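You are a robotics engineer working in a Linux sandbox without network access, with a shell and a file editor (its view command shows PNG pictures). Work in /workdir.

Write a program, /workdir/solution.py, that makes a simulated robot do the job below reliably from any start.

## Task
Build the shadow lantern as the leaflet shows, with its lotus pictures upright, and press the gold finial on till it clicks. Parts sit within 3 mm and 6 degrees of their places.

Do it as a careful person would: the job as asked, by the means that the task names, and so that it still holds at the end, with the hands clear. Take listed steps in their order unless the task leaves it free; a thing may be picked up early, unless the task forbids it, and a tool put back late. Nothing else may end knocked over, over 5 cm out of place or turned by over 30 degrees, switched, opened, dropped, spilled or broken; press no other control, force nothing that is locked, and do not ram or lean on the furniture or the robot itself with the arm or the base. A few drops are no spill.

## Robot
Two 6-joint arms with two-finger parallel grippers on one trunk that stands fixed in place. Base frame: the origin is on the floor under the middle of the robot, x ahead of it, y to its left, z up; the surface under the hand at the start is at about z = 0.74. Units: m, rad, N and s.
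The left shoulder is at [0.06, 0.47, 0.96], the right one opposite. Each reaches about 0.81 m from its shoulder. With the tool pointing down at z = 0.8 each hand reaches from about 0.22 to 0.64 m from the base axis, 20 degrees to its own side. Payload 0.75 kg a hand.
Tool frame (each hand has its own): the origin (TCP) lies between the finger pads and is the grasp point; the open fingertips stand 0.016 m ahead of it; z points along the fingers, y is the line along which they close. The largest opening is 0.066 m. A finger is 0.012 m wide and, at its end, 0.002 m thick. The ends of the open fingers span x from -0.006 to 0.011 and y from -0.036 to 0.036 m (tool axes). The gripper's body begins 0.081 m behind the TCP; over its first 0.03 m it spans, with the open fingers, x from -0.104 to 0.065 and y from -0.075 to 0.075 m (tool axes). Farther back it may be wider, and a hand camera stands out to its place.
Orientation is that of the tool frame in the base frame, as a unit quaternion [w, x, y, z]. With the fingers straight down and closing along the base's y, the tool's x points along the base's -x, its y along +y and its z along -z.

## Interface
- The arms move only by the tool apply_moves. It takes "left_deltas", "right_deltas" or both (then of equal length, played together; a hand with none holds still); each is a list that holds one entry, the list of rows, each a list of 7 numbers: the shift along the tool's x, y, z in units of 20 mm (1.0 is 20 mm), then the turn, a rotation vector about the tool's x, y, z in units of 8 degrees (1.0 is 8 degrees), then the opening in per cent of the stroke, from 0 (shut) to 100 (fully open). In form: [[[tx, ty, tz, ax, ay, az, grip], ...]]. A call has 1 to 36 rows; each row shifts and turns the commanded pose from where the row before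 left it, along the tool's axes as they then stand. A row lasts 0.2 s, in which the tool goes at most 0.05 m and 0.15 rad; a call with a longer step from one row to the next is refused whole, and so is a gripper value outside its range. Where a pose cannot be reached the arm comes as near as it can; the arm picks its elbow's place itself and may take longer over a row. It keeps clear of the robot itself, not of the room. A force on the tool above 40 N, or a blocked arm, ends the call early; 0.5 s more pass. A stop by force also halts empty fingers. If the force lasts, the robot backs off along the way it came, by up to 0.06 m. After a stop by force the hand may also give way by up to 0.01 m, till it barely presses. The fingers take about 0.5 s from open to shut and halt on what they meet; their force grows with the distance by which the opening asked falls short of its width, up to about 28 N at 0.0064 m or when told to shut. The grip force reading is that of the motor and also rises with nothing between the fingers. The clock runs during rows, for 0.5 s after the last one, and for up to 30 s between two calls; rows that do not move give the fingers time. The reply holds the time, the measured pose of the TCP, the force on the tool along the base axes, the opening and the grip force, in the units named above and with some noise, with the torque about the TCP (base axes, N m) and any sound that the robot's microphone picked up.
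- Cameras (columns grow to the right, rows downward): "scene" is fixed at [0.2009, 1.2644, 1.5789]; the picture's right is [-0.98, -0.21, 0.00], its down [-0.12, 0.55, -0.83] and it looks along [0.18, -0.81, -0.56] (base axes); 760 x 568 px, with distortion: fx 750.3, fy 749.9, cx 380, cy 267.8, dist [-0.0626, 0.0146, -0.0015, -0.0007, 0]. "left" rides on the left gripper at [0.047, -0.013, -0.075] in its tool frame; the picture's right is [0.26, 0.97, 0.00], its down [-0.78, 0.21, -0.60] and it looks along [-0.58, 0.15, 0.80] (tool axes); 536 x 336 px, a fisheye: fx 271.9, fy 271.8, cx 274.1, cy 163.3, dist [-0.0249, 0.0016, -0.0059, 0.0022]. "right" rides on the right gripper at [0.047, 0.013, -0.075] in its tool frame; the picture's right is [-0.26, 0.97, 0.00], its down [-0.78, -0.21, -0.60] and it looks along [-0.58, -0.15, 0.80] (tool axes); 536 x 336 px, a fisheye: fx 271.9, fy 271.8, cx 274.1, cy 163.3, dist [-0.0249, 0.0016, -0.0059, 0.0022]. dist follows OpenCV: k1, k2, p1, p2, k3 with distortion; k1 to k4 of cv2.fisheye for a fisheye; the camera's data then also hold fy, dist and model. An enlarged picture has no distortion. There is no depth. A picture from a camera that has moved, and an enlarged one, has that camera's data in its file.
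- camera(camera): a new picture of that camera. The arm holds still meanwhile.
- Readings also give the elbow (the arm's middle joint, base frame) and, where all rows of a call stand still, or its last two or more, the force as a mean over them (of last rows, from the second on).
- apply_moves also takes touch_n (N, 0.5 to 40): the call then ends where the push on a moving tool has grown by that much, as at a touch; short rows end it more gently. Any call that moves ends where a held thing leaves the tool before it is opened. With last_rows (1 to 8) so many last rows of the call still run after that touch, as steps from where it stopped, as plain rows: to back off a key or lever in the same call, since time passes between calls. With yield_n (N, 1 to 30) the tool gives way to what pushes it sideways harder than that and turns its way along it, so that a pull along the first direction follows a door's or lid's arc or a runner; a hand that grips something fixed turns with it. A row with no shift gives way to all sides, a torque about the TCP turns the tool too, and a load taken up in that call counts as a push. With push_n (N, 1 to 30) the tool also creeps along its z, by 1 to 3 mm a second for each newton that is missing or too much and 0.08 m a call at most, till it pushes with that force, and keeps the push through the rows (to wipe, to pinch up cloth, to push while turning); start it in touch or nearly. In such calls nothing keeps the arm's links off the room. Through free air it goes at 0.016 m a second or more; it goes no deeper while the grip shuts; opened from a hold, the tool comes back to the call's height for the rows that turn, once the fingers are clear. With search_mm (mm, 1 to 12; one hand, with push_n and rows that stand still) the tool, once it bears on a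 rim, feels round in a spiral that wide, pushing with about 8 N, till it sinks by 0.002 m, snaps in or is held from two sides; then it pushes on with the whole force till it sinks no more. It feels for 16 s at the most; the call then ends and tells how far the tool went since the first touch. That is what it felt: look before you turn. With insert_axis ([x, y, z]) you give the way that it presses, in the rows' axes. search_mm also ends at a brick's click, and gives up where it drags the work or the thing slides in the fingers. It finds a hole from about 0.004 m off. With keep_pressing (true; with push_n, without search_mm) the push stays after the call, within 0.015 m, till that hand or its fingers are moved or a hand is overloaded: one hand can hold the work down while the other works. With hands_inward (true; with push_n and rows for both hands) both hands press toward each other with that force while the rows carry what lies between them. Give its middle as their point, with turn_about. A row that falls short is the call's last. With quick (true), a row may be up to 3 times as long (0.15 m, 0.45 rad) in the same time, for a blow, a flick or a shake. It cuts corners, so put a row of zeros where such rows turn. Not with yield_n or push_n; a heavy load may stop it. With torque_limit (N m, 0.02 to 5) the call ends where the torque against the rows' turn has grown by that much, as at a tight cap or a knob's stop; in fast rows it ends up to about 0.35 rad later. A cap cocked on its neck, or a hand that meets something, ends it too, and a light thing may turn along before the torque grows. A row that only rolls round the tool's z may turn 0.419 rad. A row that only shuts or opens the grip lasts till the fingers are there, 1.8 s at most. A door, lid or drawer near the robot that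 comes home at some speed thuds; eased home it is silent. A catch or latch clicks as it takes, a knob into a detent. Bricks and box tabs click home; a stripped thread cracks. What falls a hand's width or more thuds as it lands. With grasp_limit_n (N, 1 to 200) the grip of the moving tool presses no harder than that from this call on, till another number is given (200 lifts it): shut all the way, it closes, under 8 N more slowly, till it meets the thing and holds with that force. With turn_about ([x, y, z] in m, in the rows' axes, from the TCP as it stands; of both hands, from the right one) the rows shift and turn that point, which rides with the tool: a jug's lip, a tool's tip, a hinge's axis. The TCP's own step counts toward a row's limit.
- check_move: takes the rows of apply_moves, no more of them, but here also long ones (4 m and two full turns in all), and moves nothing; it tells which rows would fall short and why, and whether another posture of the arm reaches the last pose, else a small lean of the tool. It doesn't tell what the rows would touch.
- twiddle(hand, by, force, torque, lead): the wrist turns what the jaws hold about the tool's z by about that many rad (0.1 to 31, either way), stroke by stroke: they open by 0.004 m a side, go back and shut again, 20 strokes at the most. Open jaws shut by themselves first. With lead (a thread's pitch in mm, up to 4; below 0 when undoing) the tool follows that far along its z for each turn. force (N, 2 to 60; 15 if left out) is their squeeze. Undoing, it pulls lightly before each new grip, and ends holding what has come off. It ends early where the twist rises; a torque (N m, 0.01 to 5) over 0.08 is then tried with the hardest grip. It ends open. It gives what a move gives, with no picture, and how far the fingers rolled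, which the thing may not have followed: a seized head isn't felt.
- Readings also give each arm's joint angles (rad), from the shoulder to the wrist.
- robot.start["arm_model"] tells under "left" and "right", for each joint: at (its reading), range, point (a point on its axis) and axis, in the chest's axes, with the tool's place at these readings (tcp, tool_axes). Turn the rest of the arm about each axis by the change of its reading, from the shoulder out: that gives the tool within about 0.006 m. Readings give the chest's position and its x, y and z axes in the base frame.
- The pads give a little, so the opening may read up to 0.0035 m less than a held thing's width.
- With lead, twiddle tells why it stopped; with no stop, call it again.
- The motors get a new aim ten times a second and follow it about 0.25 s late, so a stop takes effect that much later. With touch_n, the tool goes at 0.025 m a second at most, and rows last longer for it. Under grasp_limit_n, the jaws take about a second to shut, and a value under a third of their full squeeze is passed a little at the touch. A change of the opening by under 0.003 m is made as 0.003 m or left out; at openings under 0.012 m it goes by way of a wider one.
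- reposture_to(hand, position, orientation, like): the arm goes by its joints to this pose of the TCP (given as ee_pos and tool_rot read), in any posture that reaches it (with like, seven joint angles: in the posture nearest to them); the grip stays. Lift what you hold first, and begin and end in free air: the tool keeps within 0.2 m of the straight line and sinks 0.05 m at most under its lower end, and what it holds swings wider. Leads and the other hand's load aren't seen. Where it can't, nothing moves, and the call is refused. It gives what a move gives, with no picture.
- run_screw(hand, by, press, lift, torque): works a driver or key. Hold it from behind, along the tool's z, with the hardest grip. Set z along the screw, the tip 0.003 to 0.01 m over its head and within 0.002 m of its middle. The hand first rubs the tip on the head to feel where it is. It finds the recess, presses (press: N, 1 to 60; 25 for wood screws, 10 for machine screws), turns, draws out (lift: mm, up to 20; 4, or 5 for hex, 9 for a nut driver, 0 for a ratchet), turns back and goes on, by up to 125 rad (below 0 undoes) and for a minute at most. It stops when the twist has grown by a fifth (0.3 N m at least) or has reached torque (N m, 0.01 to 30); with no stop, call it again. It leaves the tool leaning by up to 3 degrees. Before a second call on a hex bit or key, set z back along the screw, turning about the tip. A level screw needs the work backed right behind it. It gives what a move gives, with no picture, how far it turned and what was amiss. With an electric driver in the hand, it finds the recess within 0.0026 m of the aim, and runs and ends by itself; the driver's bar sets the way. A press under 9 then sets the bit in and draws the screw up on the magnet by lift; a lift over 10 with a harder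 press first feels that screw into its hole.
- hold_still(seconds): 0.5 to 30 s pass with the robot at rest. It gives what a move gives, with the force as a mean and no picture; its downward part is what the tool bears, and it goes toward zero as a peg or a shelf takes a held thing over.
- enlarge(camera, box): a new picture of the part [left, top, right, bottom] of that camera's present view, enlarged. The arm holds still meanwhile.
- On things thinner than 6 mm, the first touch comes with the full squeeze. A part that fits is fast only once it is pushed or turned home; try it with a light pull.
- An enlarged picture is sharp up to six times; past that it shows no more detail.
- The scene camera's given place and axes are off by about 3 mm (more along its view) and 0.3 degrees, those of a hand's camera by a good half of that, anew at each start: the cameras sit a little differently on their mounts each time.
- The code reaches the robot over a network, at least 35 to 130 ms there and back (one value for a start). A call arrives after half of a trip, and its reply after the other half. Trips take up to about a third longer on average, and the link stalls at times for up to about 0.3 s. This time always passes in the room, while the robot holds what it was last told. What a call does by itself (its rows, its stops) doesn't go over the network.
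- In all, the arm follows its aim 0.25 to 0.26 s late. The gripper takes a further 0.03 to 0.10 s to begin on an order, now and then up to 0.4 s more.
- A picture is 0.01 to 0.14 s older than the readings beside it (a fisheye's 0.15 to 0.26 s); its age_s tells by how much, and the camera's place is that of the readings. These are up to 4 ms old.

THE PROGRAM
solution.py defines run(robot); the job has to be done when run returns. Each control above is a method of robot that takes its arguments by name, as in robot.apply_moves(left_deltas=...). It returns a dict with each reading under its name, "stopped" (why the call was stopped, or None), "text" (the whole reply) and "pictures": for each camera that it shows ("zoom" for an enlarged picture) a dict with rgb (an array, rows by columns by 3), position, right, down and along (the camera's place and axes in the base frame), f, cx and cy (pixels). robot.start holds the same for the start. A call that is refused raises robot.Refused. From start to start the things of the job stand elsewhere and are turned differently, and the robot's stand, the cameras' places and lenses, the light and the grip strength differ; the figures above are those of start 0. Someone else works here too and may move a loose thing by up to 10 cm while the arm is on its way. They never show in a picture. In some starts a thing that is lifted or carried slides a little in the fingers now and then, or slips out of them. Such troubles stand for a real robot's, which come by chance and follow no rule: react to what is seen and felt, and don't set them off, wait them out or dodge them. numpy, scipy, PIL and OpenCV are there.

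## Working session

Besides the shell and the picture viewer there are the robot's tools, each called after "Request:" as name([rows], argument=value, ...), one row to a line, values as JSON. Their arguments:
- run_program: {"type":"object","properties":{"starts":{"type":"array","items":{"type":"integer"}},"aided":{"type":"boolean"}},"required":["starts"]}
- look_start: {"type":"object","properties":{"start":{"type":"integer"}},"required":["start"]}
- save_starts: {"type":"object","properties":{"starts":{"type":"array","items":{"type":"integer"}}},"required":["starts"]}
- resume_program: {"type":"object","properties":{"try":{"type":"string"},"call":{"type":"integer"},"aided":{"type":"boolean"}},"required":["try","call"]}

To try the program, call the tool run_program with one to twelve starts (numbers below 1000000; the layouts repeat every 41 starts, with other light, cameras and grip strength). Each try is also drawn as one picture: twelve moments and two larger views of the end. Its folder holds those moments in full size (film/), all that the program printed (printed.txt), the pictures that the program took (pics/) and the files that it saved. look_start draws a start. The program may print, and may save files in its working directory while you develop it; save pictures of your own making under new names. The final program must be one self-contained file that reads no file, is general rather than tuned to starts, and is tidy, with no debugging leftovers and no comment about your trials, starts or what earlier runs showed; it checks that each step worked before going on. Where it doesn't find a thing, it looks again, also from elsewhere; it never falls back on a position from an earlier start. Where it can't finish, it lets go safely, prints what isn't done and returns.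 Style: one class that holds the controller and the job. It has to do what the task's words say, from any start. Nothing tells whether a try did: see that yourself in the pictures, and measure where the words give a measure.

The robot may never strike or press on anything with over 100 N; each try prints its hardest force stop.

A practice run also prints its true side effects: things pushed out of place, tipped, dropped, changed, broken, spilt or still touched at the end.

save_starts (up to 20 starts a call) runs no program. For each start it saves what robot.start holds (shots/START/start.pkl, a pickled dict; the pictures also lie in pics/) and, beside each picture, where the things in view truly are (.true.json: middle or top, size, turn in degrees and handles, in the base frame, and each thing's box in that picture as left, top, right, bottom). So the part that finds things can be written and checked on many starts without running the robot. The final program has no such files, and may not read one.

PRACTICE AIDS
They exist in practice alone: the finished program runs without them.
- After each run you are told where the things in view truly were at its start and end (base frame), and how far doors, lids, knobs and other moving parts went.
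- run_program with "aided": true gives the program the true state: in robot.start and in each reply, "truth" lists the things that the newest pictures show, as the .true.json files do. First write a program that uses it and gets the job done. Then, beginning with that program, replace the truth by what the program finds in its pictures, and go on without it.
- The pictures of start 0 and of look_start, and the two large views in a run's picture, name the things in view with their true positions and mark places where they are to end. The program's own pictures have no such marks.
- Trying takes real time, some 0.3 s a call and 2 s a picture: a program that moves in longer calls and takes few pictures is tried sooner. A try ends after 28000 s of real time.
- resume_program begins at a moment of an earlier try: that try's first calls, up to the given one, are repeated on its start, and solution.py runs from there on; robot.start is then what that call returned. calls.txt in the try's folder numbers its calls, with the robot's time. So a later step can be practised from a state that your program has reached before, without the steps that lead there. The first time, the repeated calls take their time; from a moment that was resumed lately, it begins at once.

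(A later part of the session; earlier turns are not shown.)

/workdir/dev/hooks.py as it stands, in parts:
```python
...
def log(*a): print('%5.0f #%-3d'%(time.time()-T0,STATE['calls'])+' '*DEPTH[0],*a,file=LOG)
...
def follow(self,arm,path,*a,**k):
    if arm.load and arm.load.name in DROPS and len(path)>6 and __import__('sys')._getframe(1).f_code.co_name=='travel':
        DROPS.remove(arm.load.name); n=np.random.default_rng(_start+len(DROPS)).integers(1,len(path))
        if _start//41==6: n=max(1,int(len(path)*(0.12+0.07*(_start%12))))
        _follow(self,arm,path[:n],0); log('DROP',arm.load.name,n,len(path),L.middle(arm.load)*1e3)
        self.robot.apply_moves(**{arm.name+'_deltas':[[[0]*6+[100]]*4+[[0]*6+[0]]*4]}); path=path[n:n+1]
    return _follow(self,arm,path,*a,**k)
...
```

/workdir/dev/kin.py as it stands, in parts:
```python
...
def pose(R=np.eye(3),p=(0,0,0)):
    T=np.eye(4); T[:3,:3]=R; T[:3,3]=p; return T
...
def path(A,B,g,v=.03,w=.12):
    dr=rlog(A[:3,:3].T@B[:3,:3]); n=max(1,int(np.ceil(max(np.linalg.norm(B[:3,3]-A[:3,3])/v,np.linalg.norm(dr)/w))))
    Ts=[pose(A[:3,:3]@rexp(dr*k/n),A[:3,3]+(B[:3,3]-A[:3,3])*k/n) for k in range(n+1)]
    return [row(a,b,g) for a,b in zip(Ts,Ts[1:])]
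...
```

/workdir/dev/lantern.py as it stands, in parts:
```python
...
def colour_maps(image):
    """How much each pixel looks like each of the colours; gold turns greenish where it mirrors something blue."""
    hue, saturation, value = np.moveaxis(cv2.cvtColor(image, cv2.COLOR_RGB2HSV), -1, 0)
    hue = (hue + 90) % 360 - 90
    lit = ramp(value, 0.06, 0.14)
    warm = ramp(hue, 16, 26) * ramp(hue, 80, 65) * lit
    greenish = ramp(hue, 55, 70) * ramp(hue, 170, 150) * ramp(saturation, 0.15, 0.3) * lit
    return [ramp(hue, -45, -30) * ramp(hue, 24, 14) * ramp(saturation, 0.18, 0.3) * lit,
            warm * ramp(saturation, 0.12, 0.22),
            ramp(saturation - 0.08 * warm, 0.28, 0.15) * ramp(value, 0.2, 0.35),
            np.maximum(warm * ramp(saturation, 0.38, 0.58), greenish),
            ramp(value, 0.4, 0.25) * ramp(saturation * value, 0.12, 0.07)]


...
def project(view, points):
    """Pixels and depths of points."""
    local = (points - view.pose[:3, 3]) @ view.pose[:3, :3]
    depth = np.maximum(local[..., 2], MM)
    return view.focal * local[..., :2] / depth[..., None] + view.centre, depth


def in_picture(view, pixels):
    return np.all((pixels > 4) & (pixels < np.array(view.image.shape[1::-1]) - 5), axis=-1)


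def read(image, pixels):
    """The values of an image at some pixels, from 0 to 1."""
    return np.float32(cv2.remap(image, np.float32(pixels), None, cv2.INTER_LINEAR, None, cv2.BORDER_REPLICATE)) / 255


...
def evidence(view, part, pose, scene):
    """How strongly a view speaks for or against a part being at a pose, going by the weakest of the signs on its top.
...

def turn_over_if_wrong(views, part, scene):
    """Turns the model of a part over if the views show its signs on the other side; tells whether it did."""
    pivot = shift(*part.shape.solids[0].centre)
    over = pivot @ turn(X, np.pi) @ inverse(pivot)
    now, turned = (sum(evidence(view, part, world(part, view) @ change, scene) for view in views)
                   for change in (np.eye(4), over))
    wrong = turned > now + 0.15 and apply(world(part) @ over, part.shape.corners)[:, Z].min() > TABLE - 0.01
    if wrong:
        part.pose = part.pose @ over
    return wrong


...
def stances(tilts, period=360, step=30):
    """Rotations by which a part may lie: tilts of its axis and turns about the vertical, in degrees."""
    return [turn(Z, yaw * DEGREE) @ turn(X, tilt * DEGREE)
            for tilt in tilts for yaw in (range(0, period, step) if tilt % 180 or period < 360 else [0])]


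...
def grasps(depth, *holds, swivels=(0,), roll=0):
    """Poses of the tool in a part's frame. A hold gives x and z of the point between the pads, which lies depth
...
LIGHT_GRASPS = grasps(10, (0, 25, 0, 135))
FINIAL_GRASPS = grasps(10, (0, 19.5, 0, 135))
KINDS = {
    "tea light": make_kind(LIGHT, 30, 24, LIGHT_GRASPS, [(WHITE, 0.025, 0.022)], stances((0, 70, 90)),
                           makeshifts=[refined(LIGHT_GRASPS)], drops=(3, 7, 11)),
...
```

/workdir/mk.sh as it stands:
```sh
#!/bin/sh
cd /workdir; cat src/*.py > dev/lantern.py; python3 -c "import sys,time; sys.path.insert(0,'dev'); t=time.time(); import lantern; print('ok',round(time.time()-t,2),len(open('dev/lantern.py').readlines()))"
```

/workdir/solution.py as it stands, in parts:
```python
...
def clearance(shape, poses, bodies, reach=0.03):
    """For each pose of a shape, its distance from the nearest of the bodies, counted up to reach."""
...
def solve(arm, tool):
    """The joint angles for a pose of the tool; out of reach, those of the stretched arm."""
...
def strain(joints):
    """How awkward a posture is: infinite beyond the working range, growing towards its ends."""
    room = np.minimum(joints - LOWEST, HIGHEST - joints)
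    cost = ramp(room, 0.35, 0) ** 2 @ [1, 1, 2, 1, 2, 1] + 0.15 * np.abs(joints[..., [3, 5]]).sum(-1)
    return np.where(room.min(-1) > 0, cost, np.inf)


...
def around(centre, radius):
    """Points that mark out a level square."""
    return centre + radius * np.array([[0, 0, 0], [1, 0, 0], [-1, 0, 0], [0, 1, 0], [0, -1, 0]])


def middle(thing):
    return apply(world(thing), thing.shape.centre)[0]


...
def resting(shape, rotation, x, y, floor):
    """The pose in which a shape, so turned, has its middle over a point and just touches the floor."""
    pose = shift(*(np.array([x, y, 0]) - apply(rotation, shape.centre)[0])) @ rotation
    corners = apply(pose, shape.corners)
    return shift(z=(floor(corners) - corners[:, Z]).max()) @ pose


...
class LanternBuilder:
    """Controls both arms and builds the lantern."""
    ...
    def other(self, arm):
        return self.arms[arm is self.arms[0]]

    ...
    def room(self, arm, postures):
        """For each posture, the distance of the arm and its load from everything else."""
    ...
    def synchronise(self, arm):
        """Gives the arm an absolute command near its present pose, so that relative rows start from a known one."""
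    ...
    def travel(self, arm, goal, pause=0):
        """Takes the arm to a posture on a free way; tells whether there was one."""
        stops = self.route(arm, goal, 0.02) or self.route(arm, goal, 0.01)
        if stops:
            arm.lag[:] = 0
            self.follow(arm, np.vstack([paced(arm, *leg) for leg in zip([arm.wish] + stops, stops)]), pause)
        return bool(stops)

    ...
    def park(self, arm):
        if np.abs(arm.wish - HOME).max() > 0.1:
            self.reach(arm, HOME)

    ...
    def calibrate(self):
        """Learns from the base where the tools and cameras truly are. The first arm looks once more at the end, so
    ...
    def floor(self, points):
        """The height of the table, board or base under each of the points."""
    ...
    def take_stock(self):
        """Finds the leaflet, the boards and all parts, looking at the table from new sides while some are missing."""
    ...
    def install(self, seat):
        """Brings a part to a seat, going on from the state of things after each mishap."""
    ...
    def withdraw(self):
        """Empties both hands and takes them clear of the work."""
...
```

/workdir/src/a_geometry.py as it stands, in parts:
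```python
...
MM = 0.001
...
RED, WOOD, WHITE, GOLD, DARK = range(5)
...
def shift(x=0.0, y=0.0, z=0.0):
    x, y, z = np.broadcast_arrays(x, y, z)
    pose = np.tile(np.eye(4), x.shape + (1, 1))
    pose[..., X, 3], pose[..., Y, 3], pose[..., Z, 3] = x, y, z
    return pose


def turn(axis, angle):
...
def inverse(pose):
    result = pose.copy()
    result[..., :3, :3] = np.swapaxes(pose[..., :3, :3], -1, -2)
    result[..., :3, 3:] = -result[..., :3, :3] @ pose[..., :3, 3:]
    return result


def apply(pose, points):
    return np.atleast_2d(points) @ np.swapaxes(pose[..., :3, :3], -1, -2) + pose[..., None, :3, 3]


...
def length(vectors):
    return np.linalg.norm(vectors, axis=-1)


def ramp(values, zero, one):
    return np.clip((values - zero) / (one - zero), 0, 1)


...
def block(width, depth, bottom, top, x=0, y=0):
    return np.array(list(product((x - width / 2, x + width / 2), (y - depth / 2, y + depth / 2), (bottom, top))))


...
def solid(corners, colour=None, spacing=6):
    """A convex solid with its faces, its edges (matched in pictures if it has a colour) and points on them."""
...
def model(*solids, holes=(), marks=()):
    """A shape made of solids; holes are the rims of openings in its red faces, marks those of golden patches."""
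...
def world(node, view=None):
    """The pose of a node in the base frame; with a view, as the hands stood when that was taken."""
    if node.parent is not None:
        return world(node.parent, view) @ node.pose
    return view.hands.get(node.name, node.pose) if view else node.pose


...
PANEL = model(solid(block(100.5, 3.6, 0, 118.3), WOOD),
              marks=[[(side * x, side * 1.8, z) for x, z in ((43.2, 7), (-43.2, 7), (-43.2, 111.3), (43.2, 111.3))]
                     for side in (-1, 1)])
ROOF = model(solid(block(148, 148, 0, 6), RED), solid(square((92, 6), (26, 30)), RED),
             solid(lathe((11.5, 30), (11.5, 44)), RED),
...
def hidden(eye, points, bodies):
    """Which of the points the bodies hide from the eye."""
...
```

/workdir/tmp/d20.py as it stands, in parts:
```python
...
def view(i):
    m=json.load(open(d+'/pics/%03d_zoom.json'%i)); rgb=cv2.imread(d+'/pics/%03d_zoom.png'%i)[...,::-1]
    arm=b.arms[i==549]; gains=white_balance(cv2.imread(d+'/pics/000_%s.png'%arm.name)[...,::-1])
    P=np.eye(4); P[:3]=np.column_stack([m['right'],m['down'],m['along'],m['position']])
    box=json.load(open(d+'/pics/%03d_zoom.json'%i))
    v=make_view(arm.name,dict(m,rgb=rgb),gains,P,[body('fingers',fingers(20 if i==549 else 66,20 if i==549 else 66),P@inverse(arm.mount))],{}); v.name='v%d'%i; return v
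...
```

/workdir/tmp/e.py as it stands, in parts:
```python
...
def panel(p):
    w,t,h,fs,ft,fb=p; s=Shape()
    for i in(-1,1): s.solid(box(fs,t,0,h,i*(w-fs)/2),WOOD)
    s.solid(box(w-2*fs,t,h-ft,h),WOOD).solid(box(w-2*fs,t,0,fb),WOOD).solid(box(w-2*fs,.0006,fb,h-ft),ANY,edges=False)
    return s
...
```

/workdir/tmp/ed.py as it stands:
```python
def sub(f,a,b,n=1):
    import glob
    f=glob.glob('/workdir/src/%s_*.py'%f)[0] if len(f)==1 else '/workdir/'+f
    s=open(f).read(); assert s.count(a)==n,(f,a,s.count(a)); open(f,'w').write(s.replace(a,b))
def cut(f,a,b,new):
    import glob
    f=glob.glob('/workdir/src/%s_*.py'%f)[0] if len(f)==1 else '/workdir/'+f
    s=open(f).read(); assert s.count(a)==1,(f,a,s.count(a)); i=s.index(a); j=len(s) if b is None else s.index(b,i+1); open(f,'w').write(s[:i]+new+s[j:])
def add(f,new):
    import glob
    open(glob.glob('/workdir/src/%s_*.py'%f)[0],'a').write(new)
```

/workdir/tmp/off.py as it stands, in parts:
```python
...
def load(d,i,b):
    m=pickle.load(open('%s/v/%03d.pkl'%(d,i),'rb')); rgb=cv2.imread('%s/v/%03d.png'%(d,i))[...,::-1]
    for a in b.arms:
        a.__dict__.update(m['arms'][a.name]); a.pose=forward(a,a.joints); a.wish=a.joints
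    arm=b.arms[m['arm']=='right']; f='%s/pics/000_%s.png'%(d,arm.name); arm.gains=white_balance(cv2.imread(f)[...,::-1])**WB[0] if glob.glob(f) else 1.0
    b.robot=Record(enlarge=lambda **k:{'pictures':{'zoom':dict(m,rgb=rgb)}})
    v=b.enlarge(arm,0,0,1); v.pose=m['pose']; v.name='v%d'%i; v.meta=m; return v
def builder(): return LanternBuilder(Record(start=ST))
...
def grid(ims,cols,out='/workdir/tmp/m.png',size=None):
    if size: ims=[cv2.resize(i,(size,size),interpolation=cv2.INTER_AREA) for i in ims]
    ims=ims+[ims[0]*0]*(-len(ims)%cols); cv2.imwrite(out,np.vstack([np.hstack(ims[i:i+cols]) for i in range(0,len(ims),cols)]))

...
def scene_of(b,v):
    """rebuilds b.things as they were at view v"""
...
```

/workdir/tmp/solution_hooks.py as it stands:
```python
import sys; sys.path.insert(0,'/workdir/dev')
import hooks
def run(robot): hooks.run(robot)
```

```bash
cd /workdir; sed -n 128,139p src/c_kinds.py; grep -n "^def hidden\|^def visible\|^def is_hidden" -A22 src/b_vision.py | head -40; grep -n "^def seek" -A36 src/b_vision.py | cut -d- -f2-; grep -n "^def agreement" -A22 src/b_vision.py | cut -d- -f2-; grep -n "stances(" src/*.py; ls -d runs/*_start*/v | wc -l; ls -d runs/06[01]*/v runs/05*/v | tr '\n' ' '
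```

```text
    Only their far halves count, and only if seen at a slant, since the drum's vanes also show through its tube."""
    others, votes = [thing for thing in scene if thing is not part] + view.blockers, []
    for colour, ring in part.kind.signs:
        eye = apply(inverse(pose), view.pose[:3, 3])[0] - ring.mean(0)
        points = apply(pose, ring[ring[:, :2] @ eye[:2] <= 0])
        pixels, steepness = project(view, points)[0], eye[Z] / length(eye)
        seen = in_picture(view, pixels) & ~hidden(view.pose[:3, 3], points, others)
        vote = (seen * (read(view.colours[colour], pixels[None])[0] - 0.35)).mean()
        votes.append(vote * ramp(steepness, 0.3, 0.45) * ramp(steepness, 0.98, 0.94))
    return min(votes, default=0)


158:def seek(views, things, scene, poses, shifts, margin):
    """Tries the first thing at all poses and shifts; returns the poses, each at its best shift, best first."""
    moves = shifts if things[0].parent is None else shifts @ world(things[0].parent)[:3, :3].T
    results = []
    for pose in poses:
        things[0].pose = pose
        contrast, total = np.zeros(len(shifts)), 10
        for view, thing in product(views, things):
            edges = edge_points(view, thing, scene, 80)
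            for colour in set(edges.colours[edges.telling]):
                use = edges.telling & (edges.colours == colour)
                pixels = project(view, edges.points[use, None] + moves)[0]
                step = (edges.normals * np.maximum(margin * edges.scale, 2)[:, None])[use, None]
                change = read(view.colours[colour], pixels - step) - read(view.colours[colour], pixels + step)
                contrast += (change * in_picture(view, pixels)).sum(0)
                total += use.sum()
        results.append((contrast.max() / total, shift(*shifts[contrast.argmax()]) @ pose))
    return [pose for _, pose in sorted(results, key=lambda result: -result[0])]


def patches(views, colour, height, size, scene, count):
    """The places above the table where the views agree on a patch of this colour and size that is not yet known."""
    cell = 0.004
    places = np.stack(np.meshgrid(np.arange(0.17, 0.9, cell), np.arange(-0.58, 0.7, cell), TABLE + height), -1)[:, :, 0]
    votes, voters = np.zeros((2, *places.shape[:2]), np.float32)
    for view in views:
        unknown = np.full(view.image.shape[:2], 255, np.uint8)
        for thing in [*scene, *view.blockers]:
            for item in thing.shape.solids:
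                pixels, depths = project(view, apply(world(thing), item.corners))
                if depths.min() > 0.01:
                    cv2.fillConvexPoly(unknown, cv2.convexHull(pixels.round().astype(np.int32)), 0)
        pixels = project(view, places)[0]
        valid = read(cv2.erode(unknown, np.ones((5, 5))), pixels) * in_picture(view, pixels)
        votes += valid * read(view.colours[colour], pixels)
        voters += valid
    cells = round(size / cell) | 1
147:def agreement(views, things, scene):
    """The share of the things' outlines and rims that the views bear out; no view outweighs the others."""
    counts = np.zeros((len(views), 3))
    for count, view in zip(counts, views):
        for edges in matches([view], things, scene, MM):
            close = np.abs(edges.offsets) < np.maximum(1, 0.4 * MM * edges.scale)
            count += (ramp(edges.weights, 0.2, 0.5) * close)[edges.telling].sum(), edges.telling.sum(), edges.expected
    hits, total, expected = 60 / np.maximum(counts[:, 1], 60) @ counts
    return hits / max(total, 0.3 * expected, 20)


def seek(views, things, scene, poses, shifts, margin):
    """Tries the first thing at all poses and shifts; returns the poses, each at its best shift, best first."""
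    moves = shifts if things[0].parent is None else shifts @ world(things[0].parent)[:3, :3].T
    results = []
    for pose in poses:
        things[0].pose = pose
        contrast, total = np.zeros(len(shifts)), 10
        for view, thing in product(views, things):
            edges = edge_points(view, thing, scene, 80)
            for colour in set(edges.colours[edges.telling]):
                use = edges.telling & (edges.colours == colour)
                pixels = project(view, edges.points[use, None] + moves)[0]
src/c_kinds.py:159:def stances(tilts, period=360, step=30):
src/c_kinds.py:241:    "tea light": make_kind(LIGHT, 30, 24, LIGHT_GRASPS, [(WHITE, 0.025, 0.022)], stances((0, 70, 90)),
src/c_kinds.py:244:                      stances((0, 10, 17, 90)), squeeze=6, signs=[(WOOD, circle(18.5, 56, sides=48) * MM)],
src/c_kinds.py:248:                      [(RED, 0.015, 0.014)], stances([90], step=8), slender=True),
src/c_kinds.py:251:                       [(GOLD, 0.008, 0.08)], stances([90], step=8), drops=(0, 12, 24, 40), slender=True),
src/c_kinds.py:253:                      stances([0], 90, 6) + stances((115, 147), step=8), makeshifts=[brim_grasps()], axial=6,
src/c_kinds.py:255:    "finial": make_kind(FINIAL, 22, 24, FINIAL_GRASPS, [(GOLD, 0.015, 0.016)], stances((0, 90, 110)), axial=34,
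src/f_plan.py:73:                          for rotation in stances(tilts)]).reshape(-1, 4, 4)
134
runs/050_start252/v runs/050_start253/v runs/050_start254/v runs/050_start255/v runs/050_start256/v runs/050_start257/v runs/050_start258/v runs/050_start259/v runs/050_start260/v runs/050_start261/v runs/050_start263/v runs/053_start287/v runs/053_start288/v runs/053_start290/v runs/053_start292/v runs/053_start295/v runs/053_start298/v runs/053_start300/v runs/053_start302/v runs/053_start305/v runs/053_start307/v runs/053_start311/v runs/053_start315/v runs/054_start289/v runs/054_start293/v runs/054_start297/v runs/054_start305/v runs/054_start307/v runs/054_start310/v runs/054_start313/v runs/054_start315/v runs/056_start937/v runs/061_start1033/v runs/061_start1034/v runs/061_start1038/v runs/061_start1039/v runs/061_start1041/v runs/061_start1042/v runs/061_start1043/v runs/061_start1051/v runs/061_start1054/v runs/061_start1060/v 
```

```bash
cd /workdir; grep -n "RED, WOOD\|GOLD, .*= \|= range(" src/*.py; sed -n 120,129p src/c_kinds.py; grep -n "^def circle" -A5 src/*.py; grep -n "^def hidden" -A14 src/*.py | cut -d- -f3-; grep -n "sign panel\|examine panel" runs/061_start1033/log.txt | head; grep -n "agree panel" runs/061_start1033/log.txt | head -5
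```

```text
src/a_geometry.py:21:X, Y, Z = range(3)
src/a_geometry.py:22:RED, WOOD, WHITE, GOLD, DARK = range(5)
        seen = in_picture(view, pixels)
        seen[seen] = ~hidden(view.pose[:3, 3], points[seen], [x for x in scene if x is not thing] + view.blockers)
        ratings.append(seen.mean() * view.focal / length(points.mean(0) - view.pose[:3, 3]))
    return [views[k] for k in np.argsort(ratings)[::-1][:count] if ratings[k] > 0]


def evidence(view, part, pose, scene):
    """How strongly a view speaks for or against a part being at a pose, going by the weakest of the signs on its top.
    Only their far halves count, and only if seen at a slant, since the drum's vanes also show through its tube."""
    others, votes = [thing for thing in scene if thing is not part] + view.blockers, []
src/a_geometry.py:92:def circle(radius, z, x=0, y=0, sides=24):
src/a_geometry.py-93-    angles = (np.arange(sides) + 0.5) * 2 * np.pi / sides
src/a_geometry.py-94-    return np.column_stack([x + radius * np.cos(angles), y + radius * np.sin(angles), np.full(sides, z)])
src/a_geometry.py-95-
src/a_geometry.py-96-
src/a_geometry.py-97-def lathe(*profile, sides=24):
src/a_geometry.py:251:def hidden(eye, points, bodies):
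    """Which of the points the bodies hide from the eye."""
    covered = np.zeros(len(points), bool)
    for other in bodies:
        local = inverse(world(other))
        start = apply(local, eye)[0]
        rays = apply(local, points) - start
        squares = (rays * rays).sum(1)

        def passing(item):
            along = np.clip(rays @ (item.centre - start) / squares, 0, 1)
            return np.flatnonzero(~covered & (length(start + rays * along[:, None] - item.centre) < item.radius))

        for item in other.shape.solids if len(passing(other.shape)) else ():
            near = passing(item)
417:  472 #195   examine panel 1 list5 -> True [ 438.4 -170.3  748.2] ax[-1.4 -1. ] mine-true [-6.   2.7 -1.6] tilt 2 cpu 1.9
915: 1020 #444  examine panel 3 list5 -> True [ 382.5 -307.6  746.7] ax[-3.5 -0. ] mine-true [-4.2 -2.6 -3.3] tilt 4 cpu 0.7
925: 1027 #448   examine panel 3 list5 -> True [ 381.6 -305.2  748.9] ax[-3.6  0. ] mine-true [-5.1 -0.1 -1.1] tilt 4 cpu 0.6
1076: 1217 #533  examine panel 1 list5 -> True [ 422.2 -169.5  749.1] ax[-3.6 -0.2] mine-true [-5.5  0.2 -0.9] tilt 4 cpu 1.9
1311: 1589 #663  examine panel 4 list5 -> True [ 498.8 -295.4  748.5] ax[-3.5 -0.3] mine-true [-5.7  1.3 -1.4] tilt 4 cpu 0.7
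1663: 2166 #833  examine panel 2 list5 -> True [ 491.6 -165.3  748.7] ax[-3.5 -0.3] mine-true [-5.9  1.4 -1.3] tilt 4 cpu 0.7
1771: 2320 #893  examine panel 2 list5 -> True [399.   27.6 780.7] ax[0.5 1.2] mine-true [-6.4 -0.2 -1.2] tilt 1 cpu 0.6
996: 1111 #491     agree panel 3 0.87 ['v148', 'v149', 'v150']
1016: 1139 #503     agree panel 3 0.82 ['v151', 'v152']
1033: 1173 #514     agree panel 3 0.80 ['v153', 'v154']
1109: 1257 #551     agree panel 1 0.91 ['v163', 'v164', 'v165']
1142: 1306 #569     agree panel 1 0.94 ['v166', 'v167', 'v168']
```

```bash
cd /workdir/tmp; cat > d24.py <<'EOF'
from off import *
b=builder(); ims=[]
for s in 1033,1038,1043,1054:
    d='/workdir/runs/061_start%d'%s; n=len(glob.glob(d+'/v/*.pkl')); got=0
    for i in range(n-30,n-8):
        v=load(d,i,b); P=scene_of(b,v)
        for p in b.parts:
            if p.shape is PANEL and p in b.things and p.parent is b.base and got<2:
                T=world(p); eye=apply(inverse(T),v.pose[:3,3])[0]-[0,0,.06]
                g=np.stack(np.meshgrid(np.arange(-60,60,1/3),0,np.arange(125,-8.3,-1/3),indexing='ij'),-1)[:,0].transpose(1,0,2)*MM
                pts=apply(T,np.array([[20,0,26],[-20,0,26],[20,0,92],[-20,0,92]])*MM)
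                if abs(eye[Y])/length(eye)>.7 and in_picture(v,project(v,pts)[0]).all() and not hidden(v.pose[:3,3],pts,[t for t in b.things if t is not p]+v.blockers).any():
                    px=project(v,apply(T,g.reshape(-1,3)).reshape(g.shape))[0]; im=cv2.remap(v.image[...,::-1].copy(),np.float32(px),None,cv2.INTER_LINEAR)
                    for x in range(-40,41,20): cv2.line(im,((x+60)*3,0),((x+60)*3,400),(255,0,0),1)
                    for z in range(0,121,20): cv2.line(im,(0,(125-z)*3),(360,(125-z)*3),(255,0,0),1)
                    ims.append(im); got+=1; break
grid(ims,4)
EOF
python3 d24.py
```

```text
(no output)
```

View /workdir/tmp/m.png

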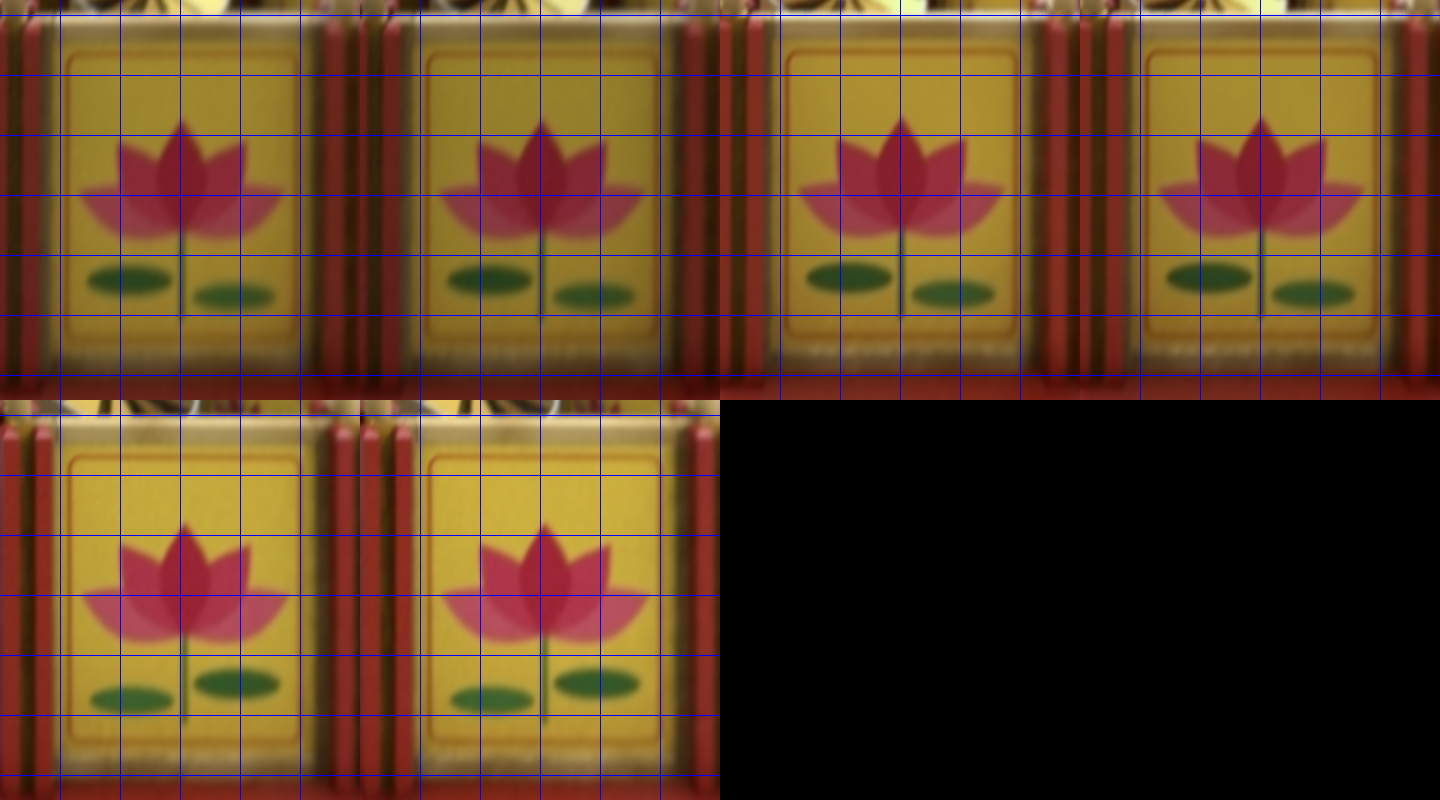

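```bash
cd /workdir/tmp; cat > e40.py <<'EOF'
from ed import *
sub('a','RED, WOOD, WHITE, GOLD, DARK = range(5)','RED, WOOD, WHITE, GOLD, DARK, GREEN = range(6)')
sub('a','''ROOF = model(solid(block(148, 148, 0, 6), RED)''','''LOTUS_LEAVES = np.array(list(product((-24, -17, -10, 10, 17, 24), [0], (26, 31)))) * MM
ROOF = model(solid(block(148, 148, 0, 6), RED)''')
sub('b','''            ramp(value, 0.4, 0.25) * ramp(saturation * value, 0.12, 0.07)]''','''            ramp(value, 0.4, 0.25) * ramp(saturation * value, 0.12, 0.07),
            greenish * ramp(hue, 70, 90)]''')
sub('c','''def turn_over_if_wrong(views, part, scene):
    """Turns the model of a part over if the views show its signs on the other side; tells whether it did."""
    pivot = shift(*part.shape.solids[0].centre)
    over = pivot @ turn(X, np.pi) @ inverse(pivot)
    now, turned = (sum(evidence(view, part, world(part, view) @ change, scene) for view in views)
''','''def greenness(view, panel, pose, scene):
    """How green a view shows the lotus leaves of a panel at a pose to be. It has to be seen from its face."""
    eye, points = apply(inverse(pose), view.pose[:3, 3])[0] - panel.shape.centre, apply(pose, LOTUS_LEAVES)
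    others, pixels = [thing for thing in scene if thing is not panel] + view.blockers, project(view, points)[0]
    seen = in_picture(view, pixels) & ~hidden(view.pose[:3, 3], points, others)
    return (seen * read(view.colours[GREEN], pixels[None])[0]).mean() * ramp(abs(eye[Y]) / length(eye), 0.15, 0.3)


def turn_over_if_wrong(views, part, scene):
    """Turns the model of a part over if the views show its signs on the other side; tells whether it did."""
    pivot, rating = shift(*part.shape.solids[0].centre), greenness if part.shape is PANEL else evidence
    over = pivot @ turn(X, np.pi) @ inverse(pivot)
    now, turned = (sum(rating(view, part, world(part, view) @ change, scene) for view in views)
''')
sub('c','''FINIAL_GRASPS = grasps(10, (0, 19.5, 0, 135))
''','''FINIAL_GRASPS = grasps(10, (0, 19.5, 0, 135))
ON_EDGE = [stance @ turn(Y, roll) for stance in stances([0], 180, 8) for roll in (0, np.pi / 2)]
''')
sub('c','''                       [(GOLD, 0.008, 0.08)], stances([90], step=8), drops=(0, 12, 24, 40), slender=True),''',
'''                       [(GOLD, 0.055, 0.08), (GOLD, 0.008, 0.08)], stances([90], 180, 8) + ON_EDGE,
                       drops=(0, 12, 24, 40), slender=True),''')
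EOF
python3 e40.py; cd ..; ./mk.sh; cd tmp; cat > d25.py <<'EOF'
from off import *
b=builder(); R=[]
pv=shift(*PANEL.solids[0].centre); over=pv@turn(X,np.pi)@inverse(pv)
for d in sorted(glob.glob('/workdir/runs/061_start*'))+sorted(glob.glob('/workdir/runs/04[1-9]_start*'))[::4]:
    n=len(glob.glob(d+'/v/*.pkl'))
    for i in range(max(n-90,60),n):
        try: v=load(d,i,b); P=scene_of(b,v)
        except Exception as e: continue
        for p in b.parts:
            if p.shape is PANEL and p in b.things:
                T=world(p); a,c=(greenness(v,p,T@x,b.things) for x in (np.eye(4),over))
                if max(a,c)>.01: R.append((round(float(c-a),2),round(float(a),2),round(float(c),2),d[-13:],i,p.name,p.parent and p.parent.name))
R.sort(key=lambda r:r[0]); print(len(R)); print(np.percentile([r[1] for r in R],[5,25,50,75,95])*100)
for r in R[-12:]: print(r)
EOF
time python3 d25.py
```

```text
ok 0.53 1892
1275
[ 3. 17. 46. 54. 70.]
(-0.01, 0.01, 0.0, '061_start1038', 234, 'panel 3', 'base')
(-0.01, 0.01, 0.0, '061_start1039', 318, 'panel 2', 'panel board')
(-0.01, 0.01, 0.0, '061_start1039', 327, 'panel 2', 'panel board')
(-0.01, 0.01, 0.0, '061_start1039', 387, 'panel 2', 'panel board')
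(-0.01, 0.01, 0.0, '061_start1039', 389, 'panel 2', 'panel board')
(-0.01, 0.01, 0.0, '061_start1041', 150, 'panel 3', 'base')
(-0.01, 0.01, 0.0, '061_start1043', 156, 'panel 2', 'panel board')
(-0.01, 0.01, 0.0, '061_start1043', 179, 'panel 3', 'base')
(-0.01, 0.01, 0.0, '061_start1051', 237, 'panel 3', 'base')
(-0.01, 0.01, 0.0, '061_start1060', 222, 'panel 2', 'base')
(-0.01, 0.01, 0.0, 's/041_start30', 121, 'panel 1', 'panel board')
(-0.01, 0.01, 0.0, 's/041_start34', 170, 'panel 2', 'panel board')
real	1m2.036s
user	0m49.334s
sys	0m11.351s
```

```bash
cd /workdir; cat >> dev/hooks.py <<'EOF'

# forced panel drops (start//41 == 30): posts, then each panel is let go once: in the lift, or edge down over the table
if _start//41==30:
    TUMBLES={'none':0}; FELL=set(); _place3=L.LanternBuilder.place; _glide=L.LanternBuilder.glide; NATURAL=[False]
    def let_go(self,arm):
        self.robot.apply_moves(**{arm.name+'_deltas':[[[0]*6+[25]]*6+[[0]*6+[0]]*6]}); self.follow(arm,[],pause=2)
        raise RuntimeError('it was not dropped')
    def glide3(self,arm,tool,*a,**k):
        part=arm.load
        if part and part.shape is L.PANEL and NATURAL[0] and part.name not in FELL and __import__('sys')._getframe(1).f_code.co_name=='pick' and a:
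            FELL.add(part.name); rng=np.random.default_rng([_start,len(FELL)]); _glide(self,arm,L.shift(z=-rng.uniform(0,.03))@tool,*a,**k)
            log('DROP lift',part.name,L.middle(part)*1e3); let_go(self,arm)
        return _glide(self,arm,tool,*a,**k)
    def place3(self,arm,way):
        part=arm.load
        if part.shape is not L.PANEL or part.name in FELL: return _place3(self,arm,way)
        FELL.add(part.name); rng=np.random.default_rng([_start,len(FELL)]); self.park(self.other(arm)); keep,self.keep_out=self.keep_out,[]
        for _ in range(6000):
            x,y=rng.uniform(.25,.55),rng.uniform(-.5,.3); roll=rng.choice([-90,90,-90,90,0])+rng.uniform(-12,12)
            P=L.resting(L.PANEL,L.turn(2,rng.uniform(0,7))@L.turn(1,np.radians(roll)),x,y,self.floor); up=L.shift(z=rng.uniform(.003,.045))@P
            q=L.solve(arm,up@L.inverse(part.pose))
            if not np.isfinite(L.strain(q)) or np.ptp(self.floor(L.around([x,y,0],.06)))>0: continue
            if L.clearance(part.shape,P[None],[t for t in self.things if t is not part and t.shape is not L.BOARD],.05)[0]<.03: continue
            if self.room(arm,q[None])[0]>.012 and self.travel(arm,q,2): break
        self.keep_out=keep; log('DROP edge',part.name,L.middle(part)*1e3,'roll %.0f'%roll); let_go(self,arm)
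    L.LanternBuilder.glide=glide3; L.LanternBuilder.place=place3
    def tumble_job(b):
        for a in b.arms: b.synchronise(a)
        b.calibrate(); b.take_stock()
        for seat in b.seats:
            if seat.name=='post': b.install(seat)
        for k,seat in enumerate(sorted([s for s in b.seats if s.name=='panel'],key=lambda s:-world(s)[0,3])):
            NATURAL[0]=k==3
            before=set(FELL)
            try: b.install(seat); L.print('PANEL IN',seat.part.name)
            except LookupError as e:
                L.print('GAVE UP',e,set(FELL)-before); b.withdraw()
                b.parts=[p for p in b.parts if p.name not in set(FELL)-before]; b.keep_out=L.LOOSE_THINGS
        b.withdraw()
EOF
cp tmp/solution_hooks.py solution.py; cd tmp; python3 -c "
import sys; sys.path.insert(0,'/workdir/dev'); import hooks"
```

```text
(no output)
```

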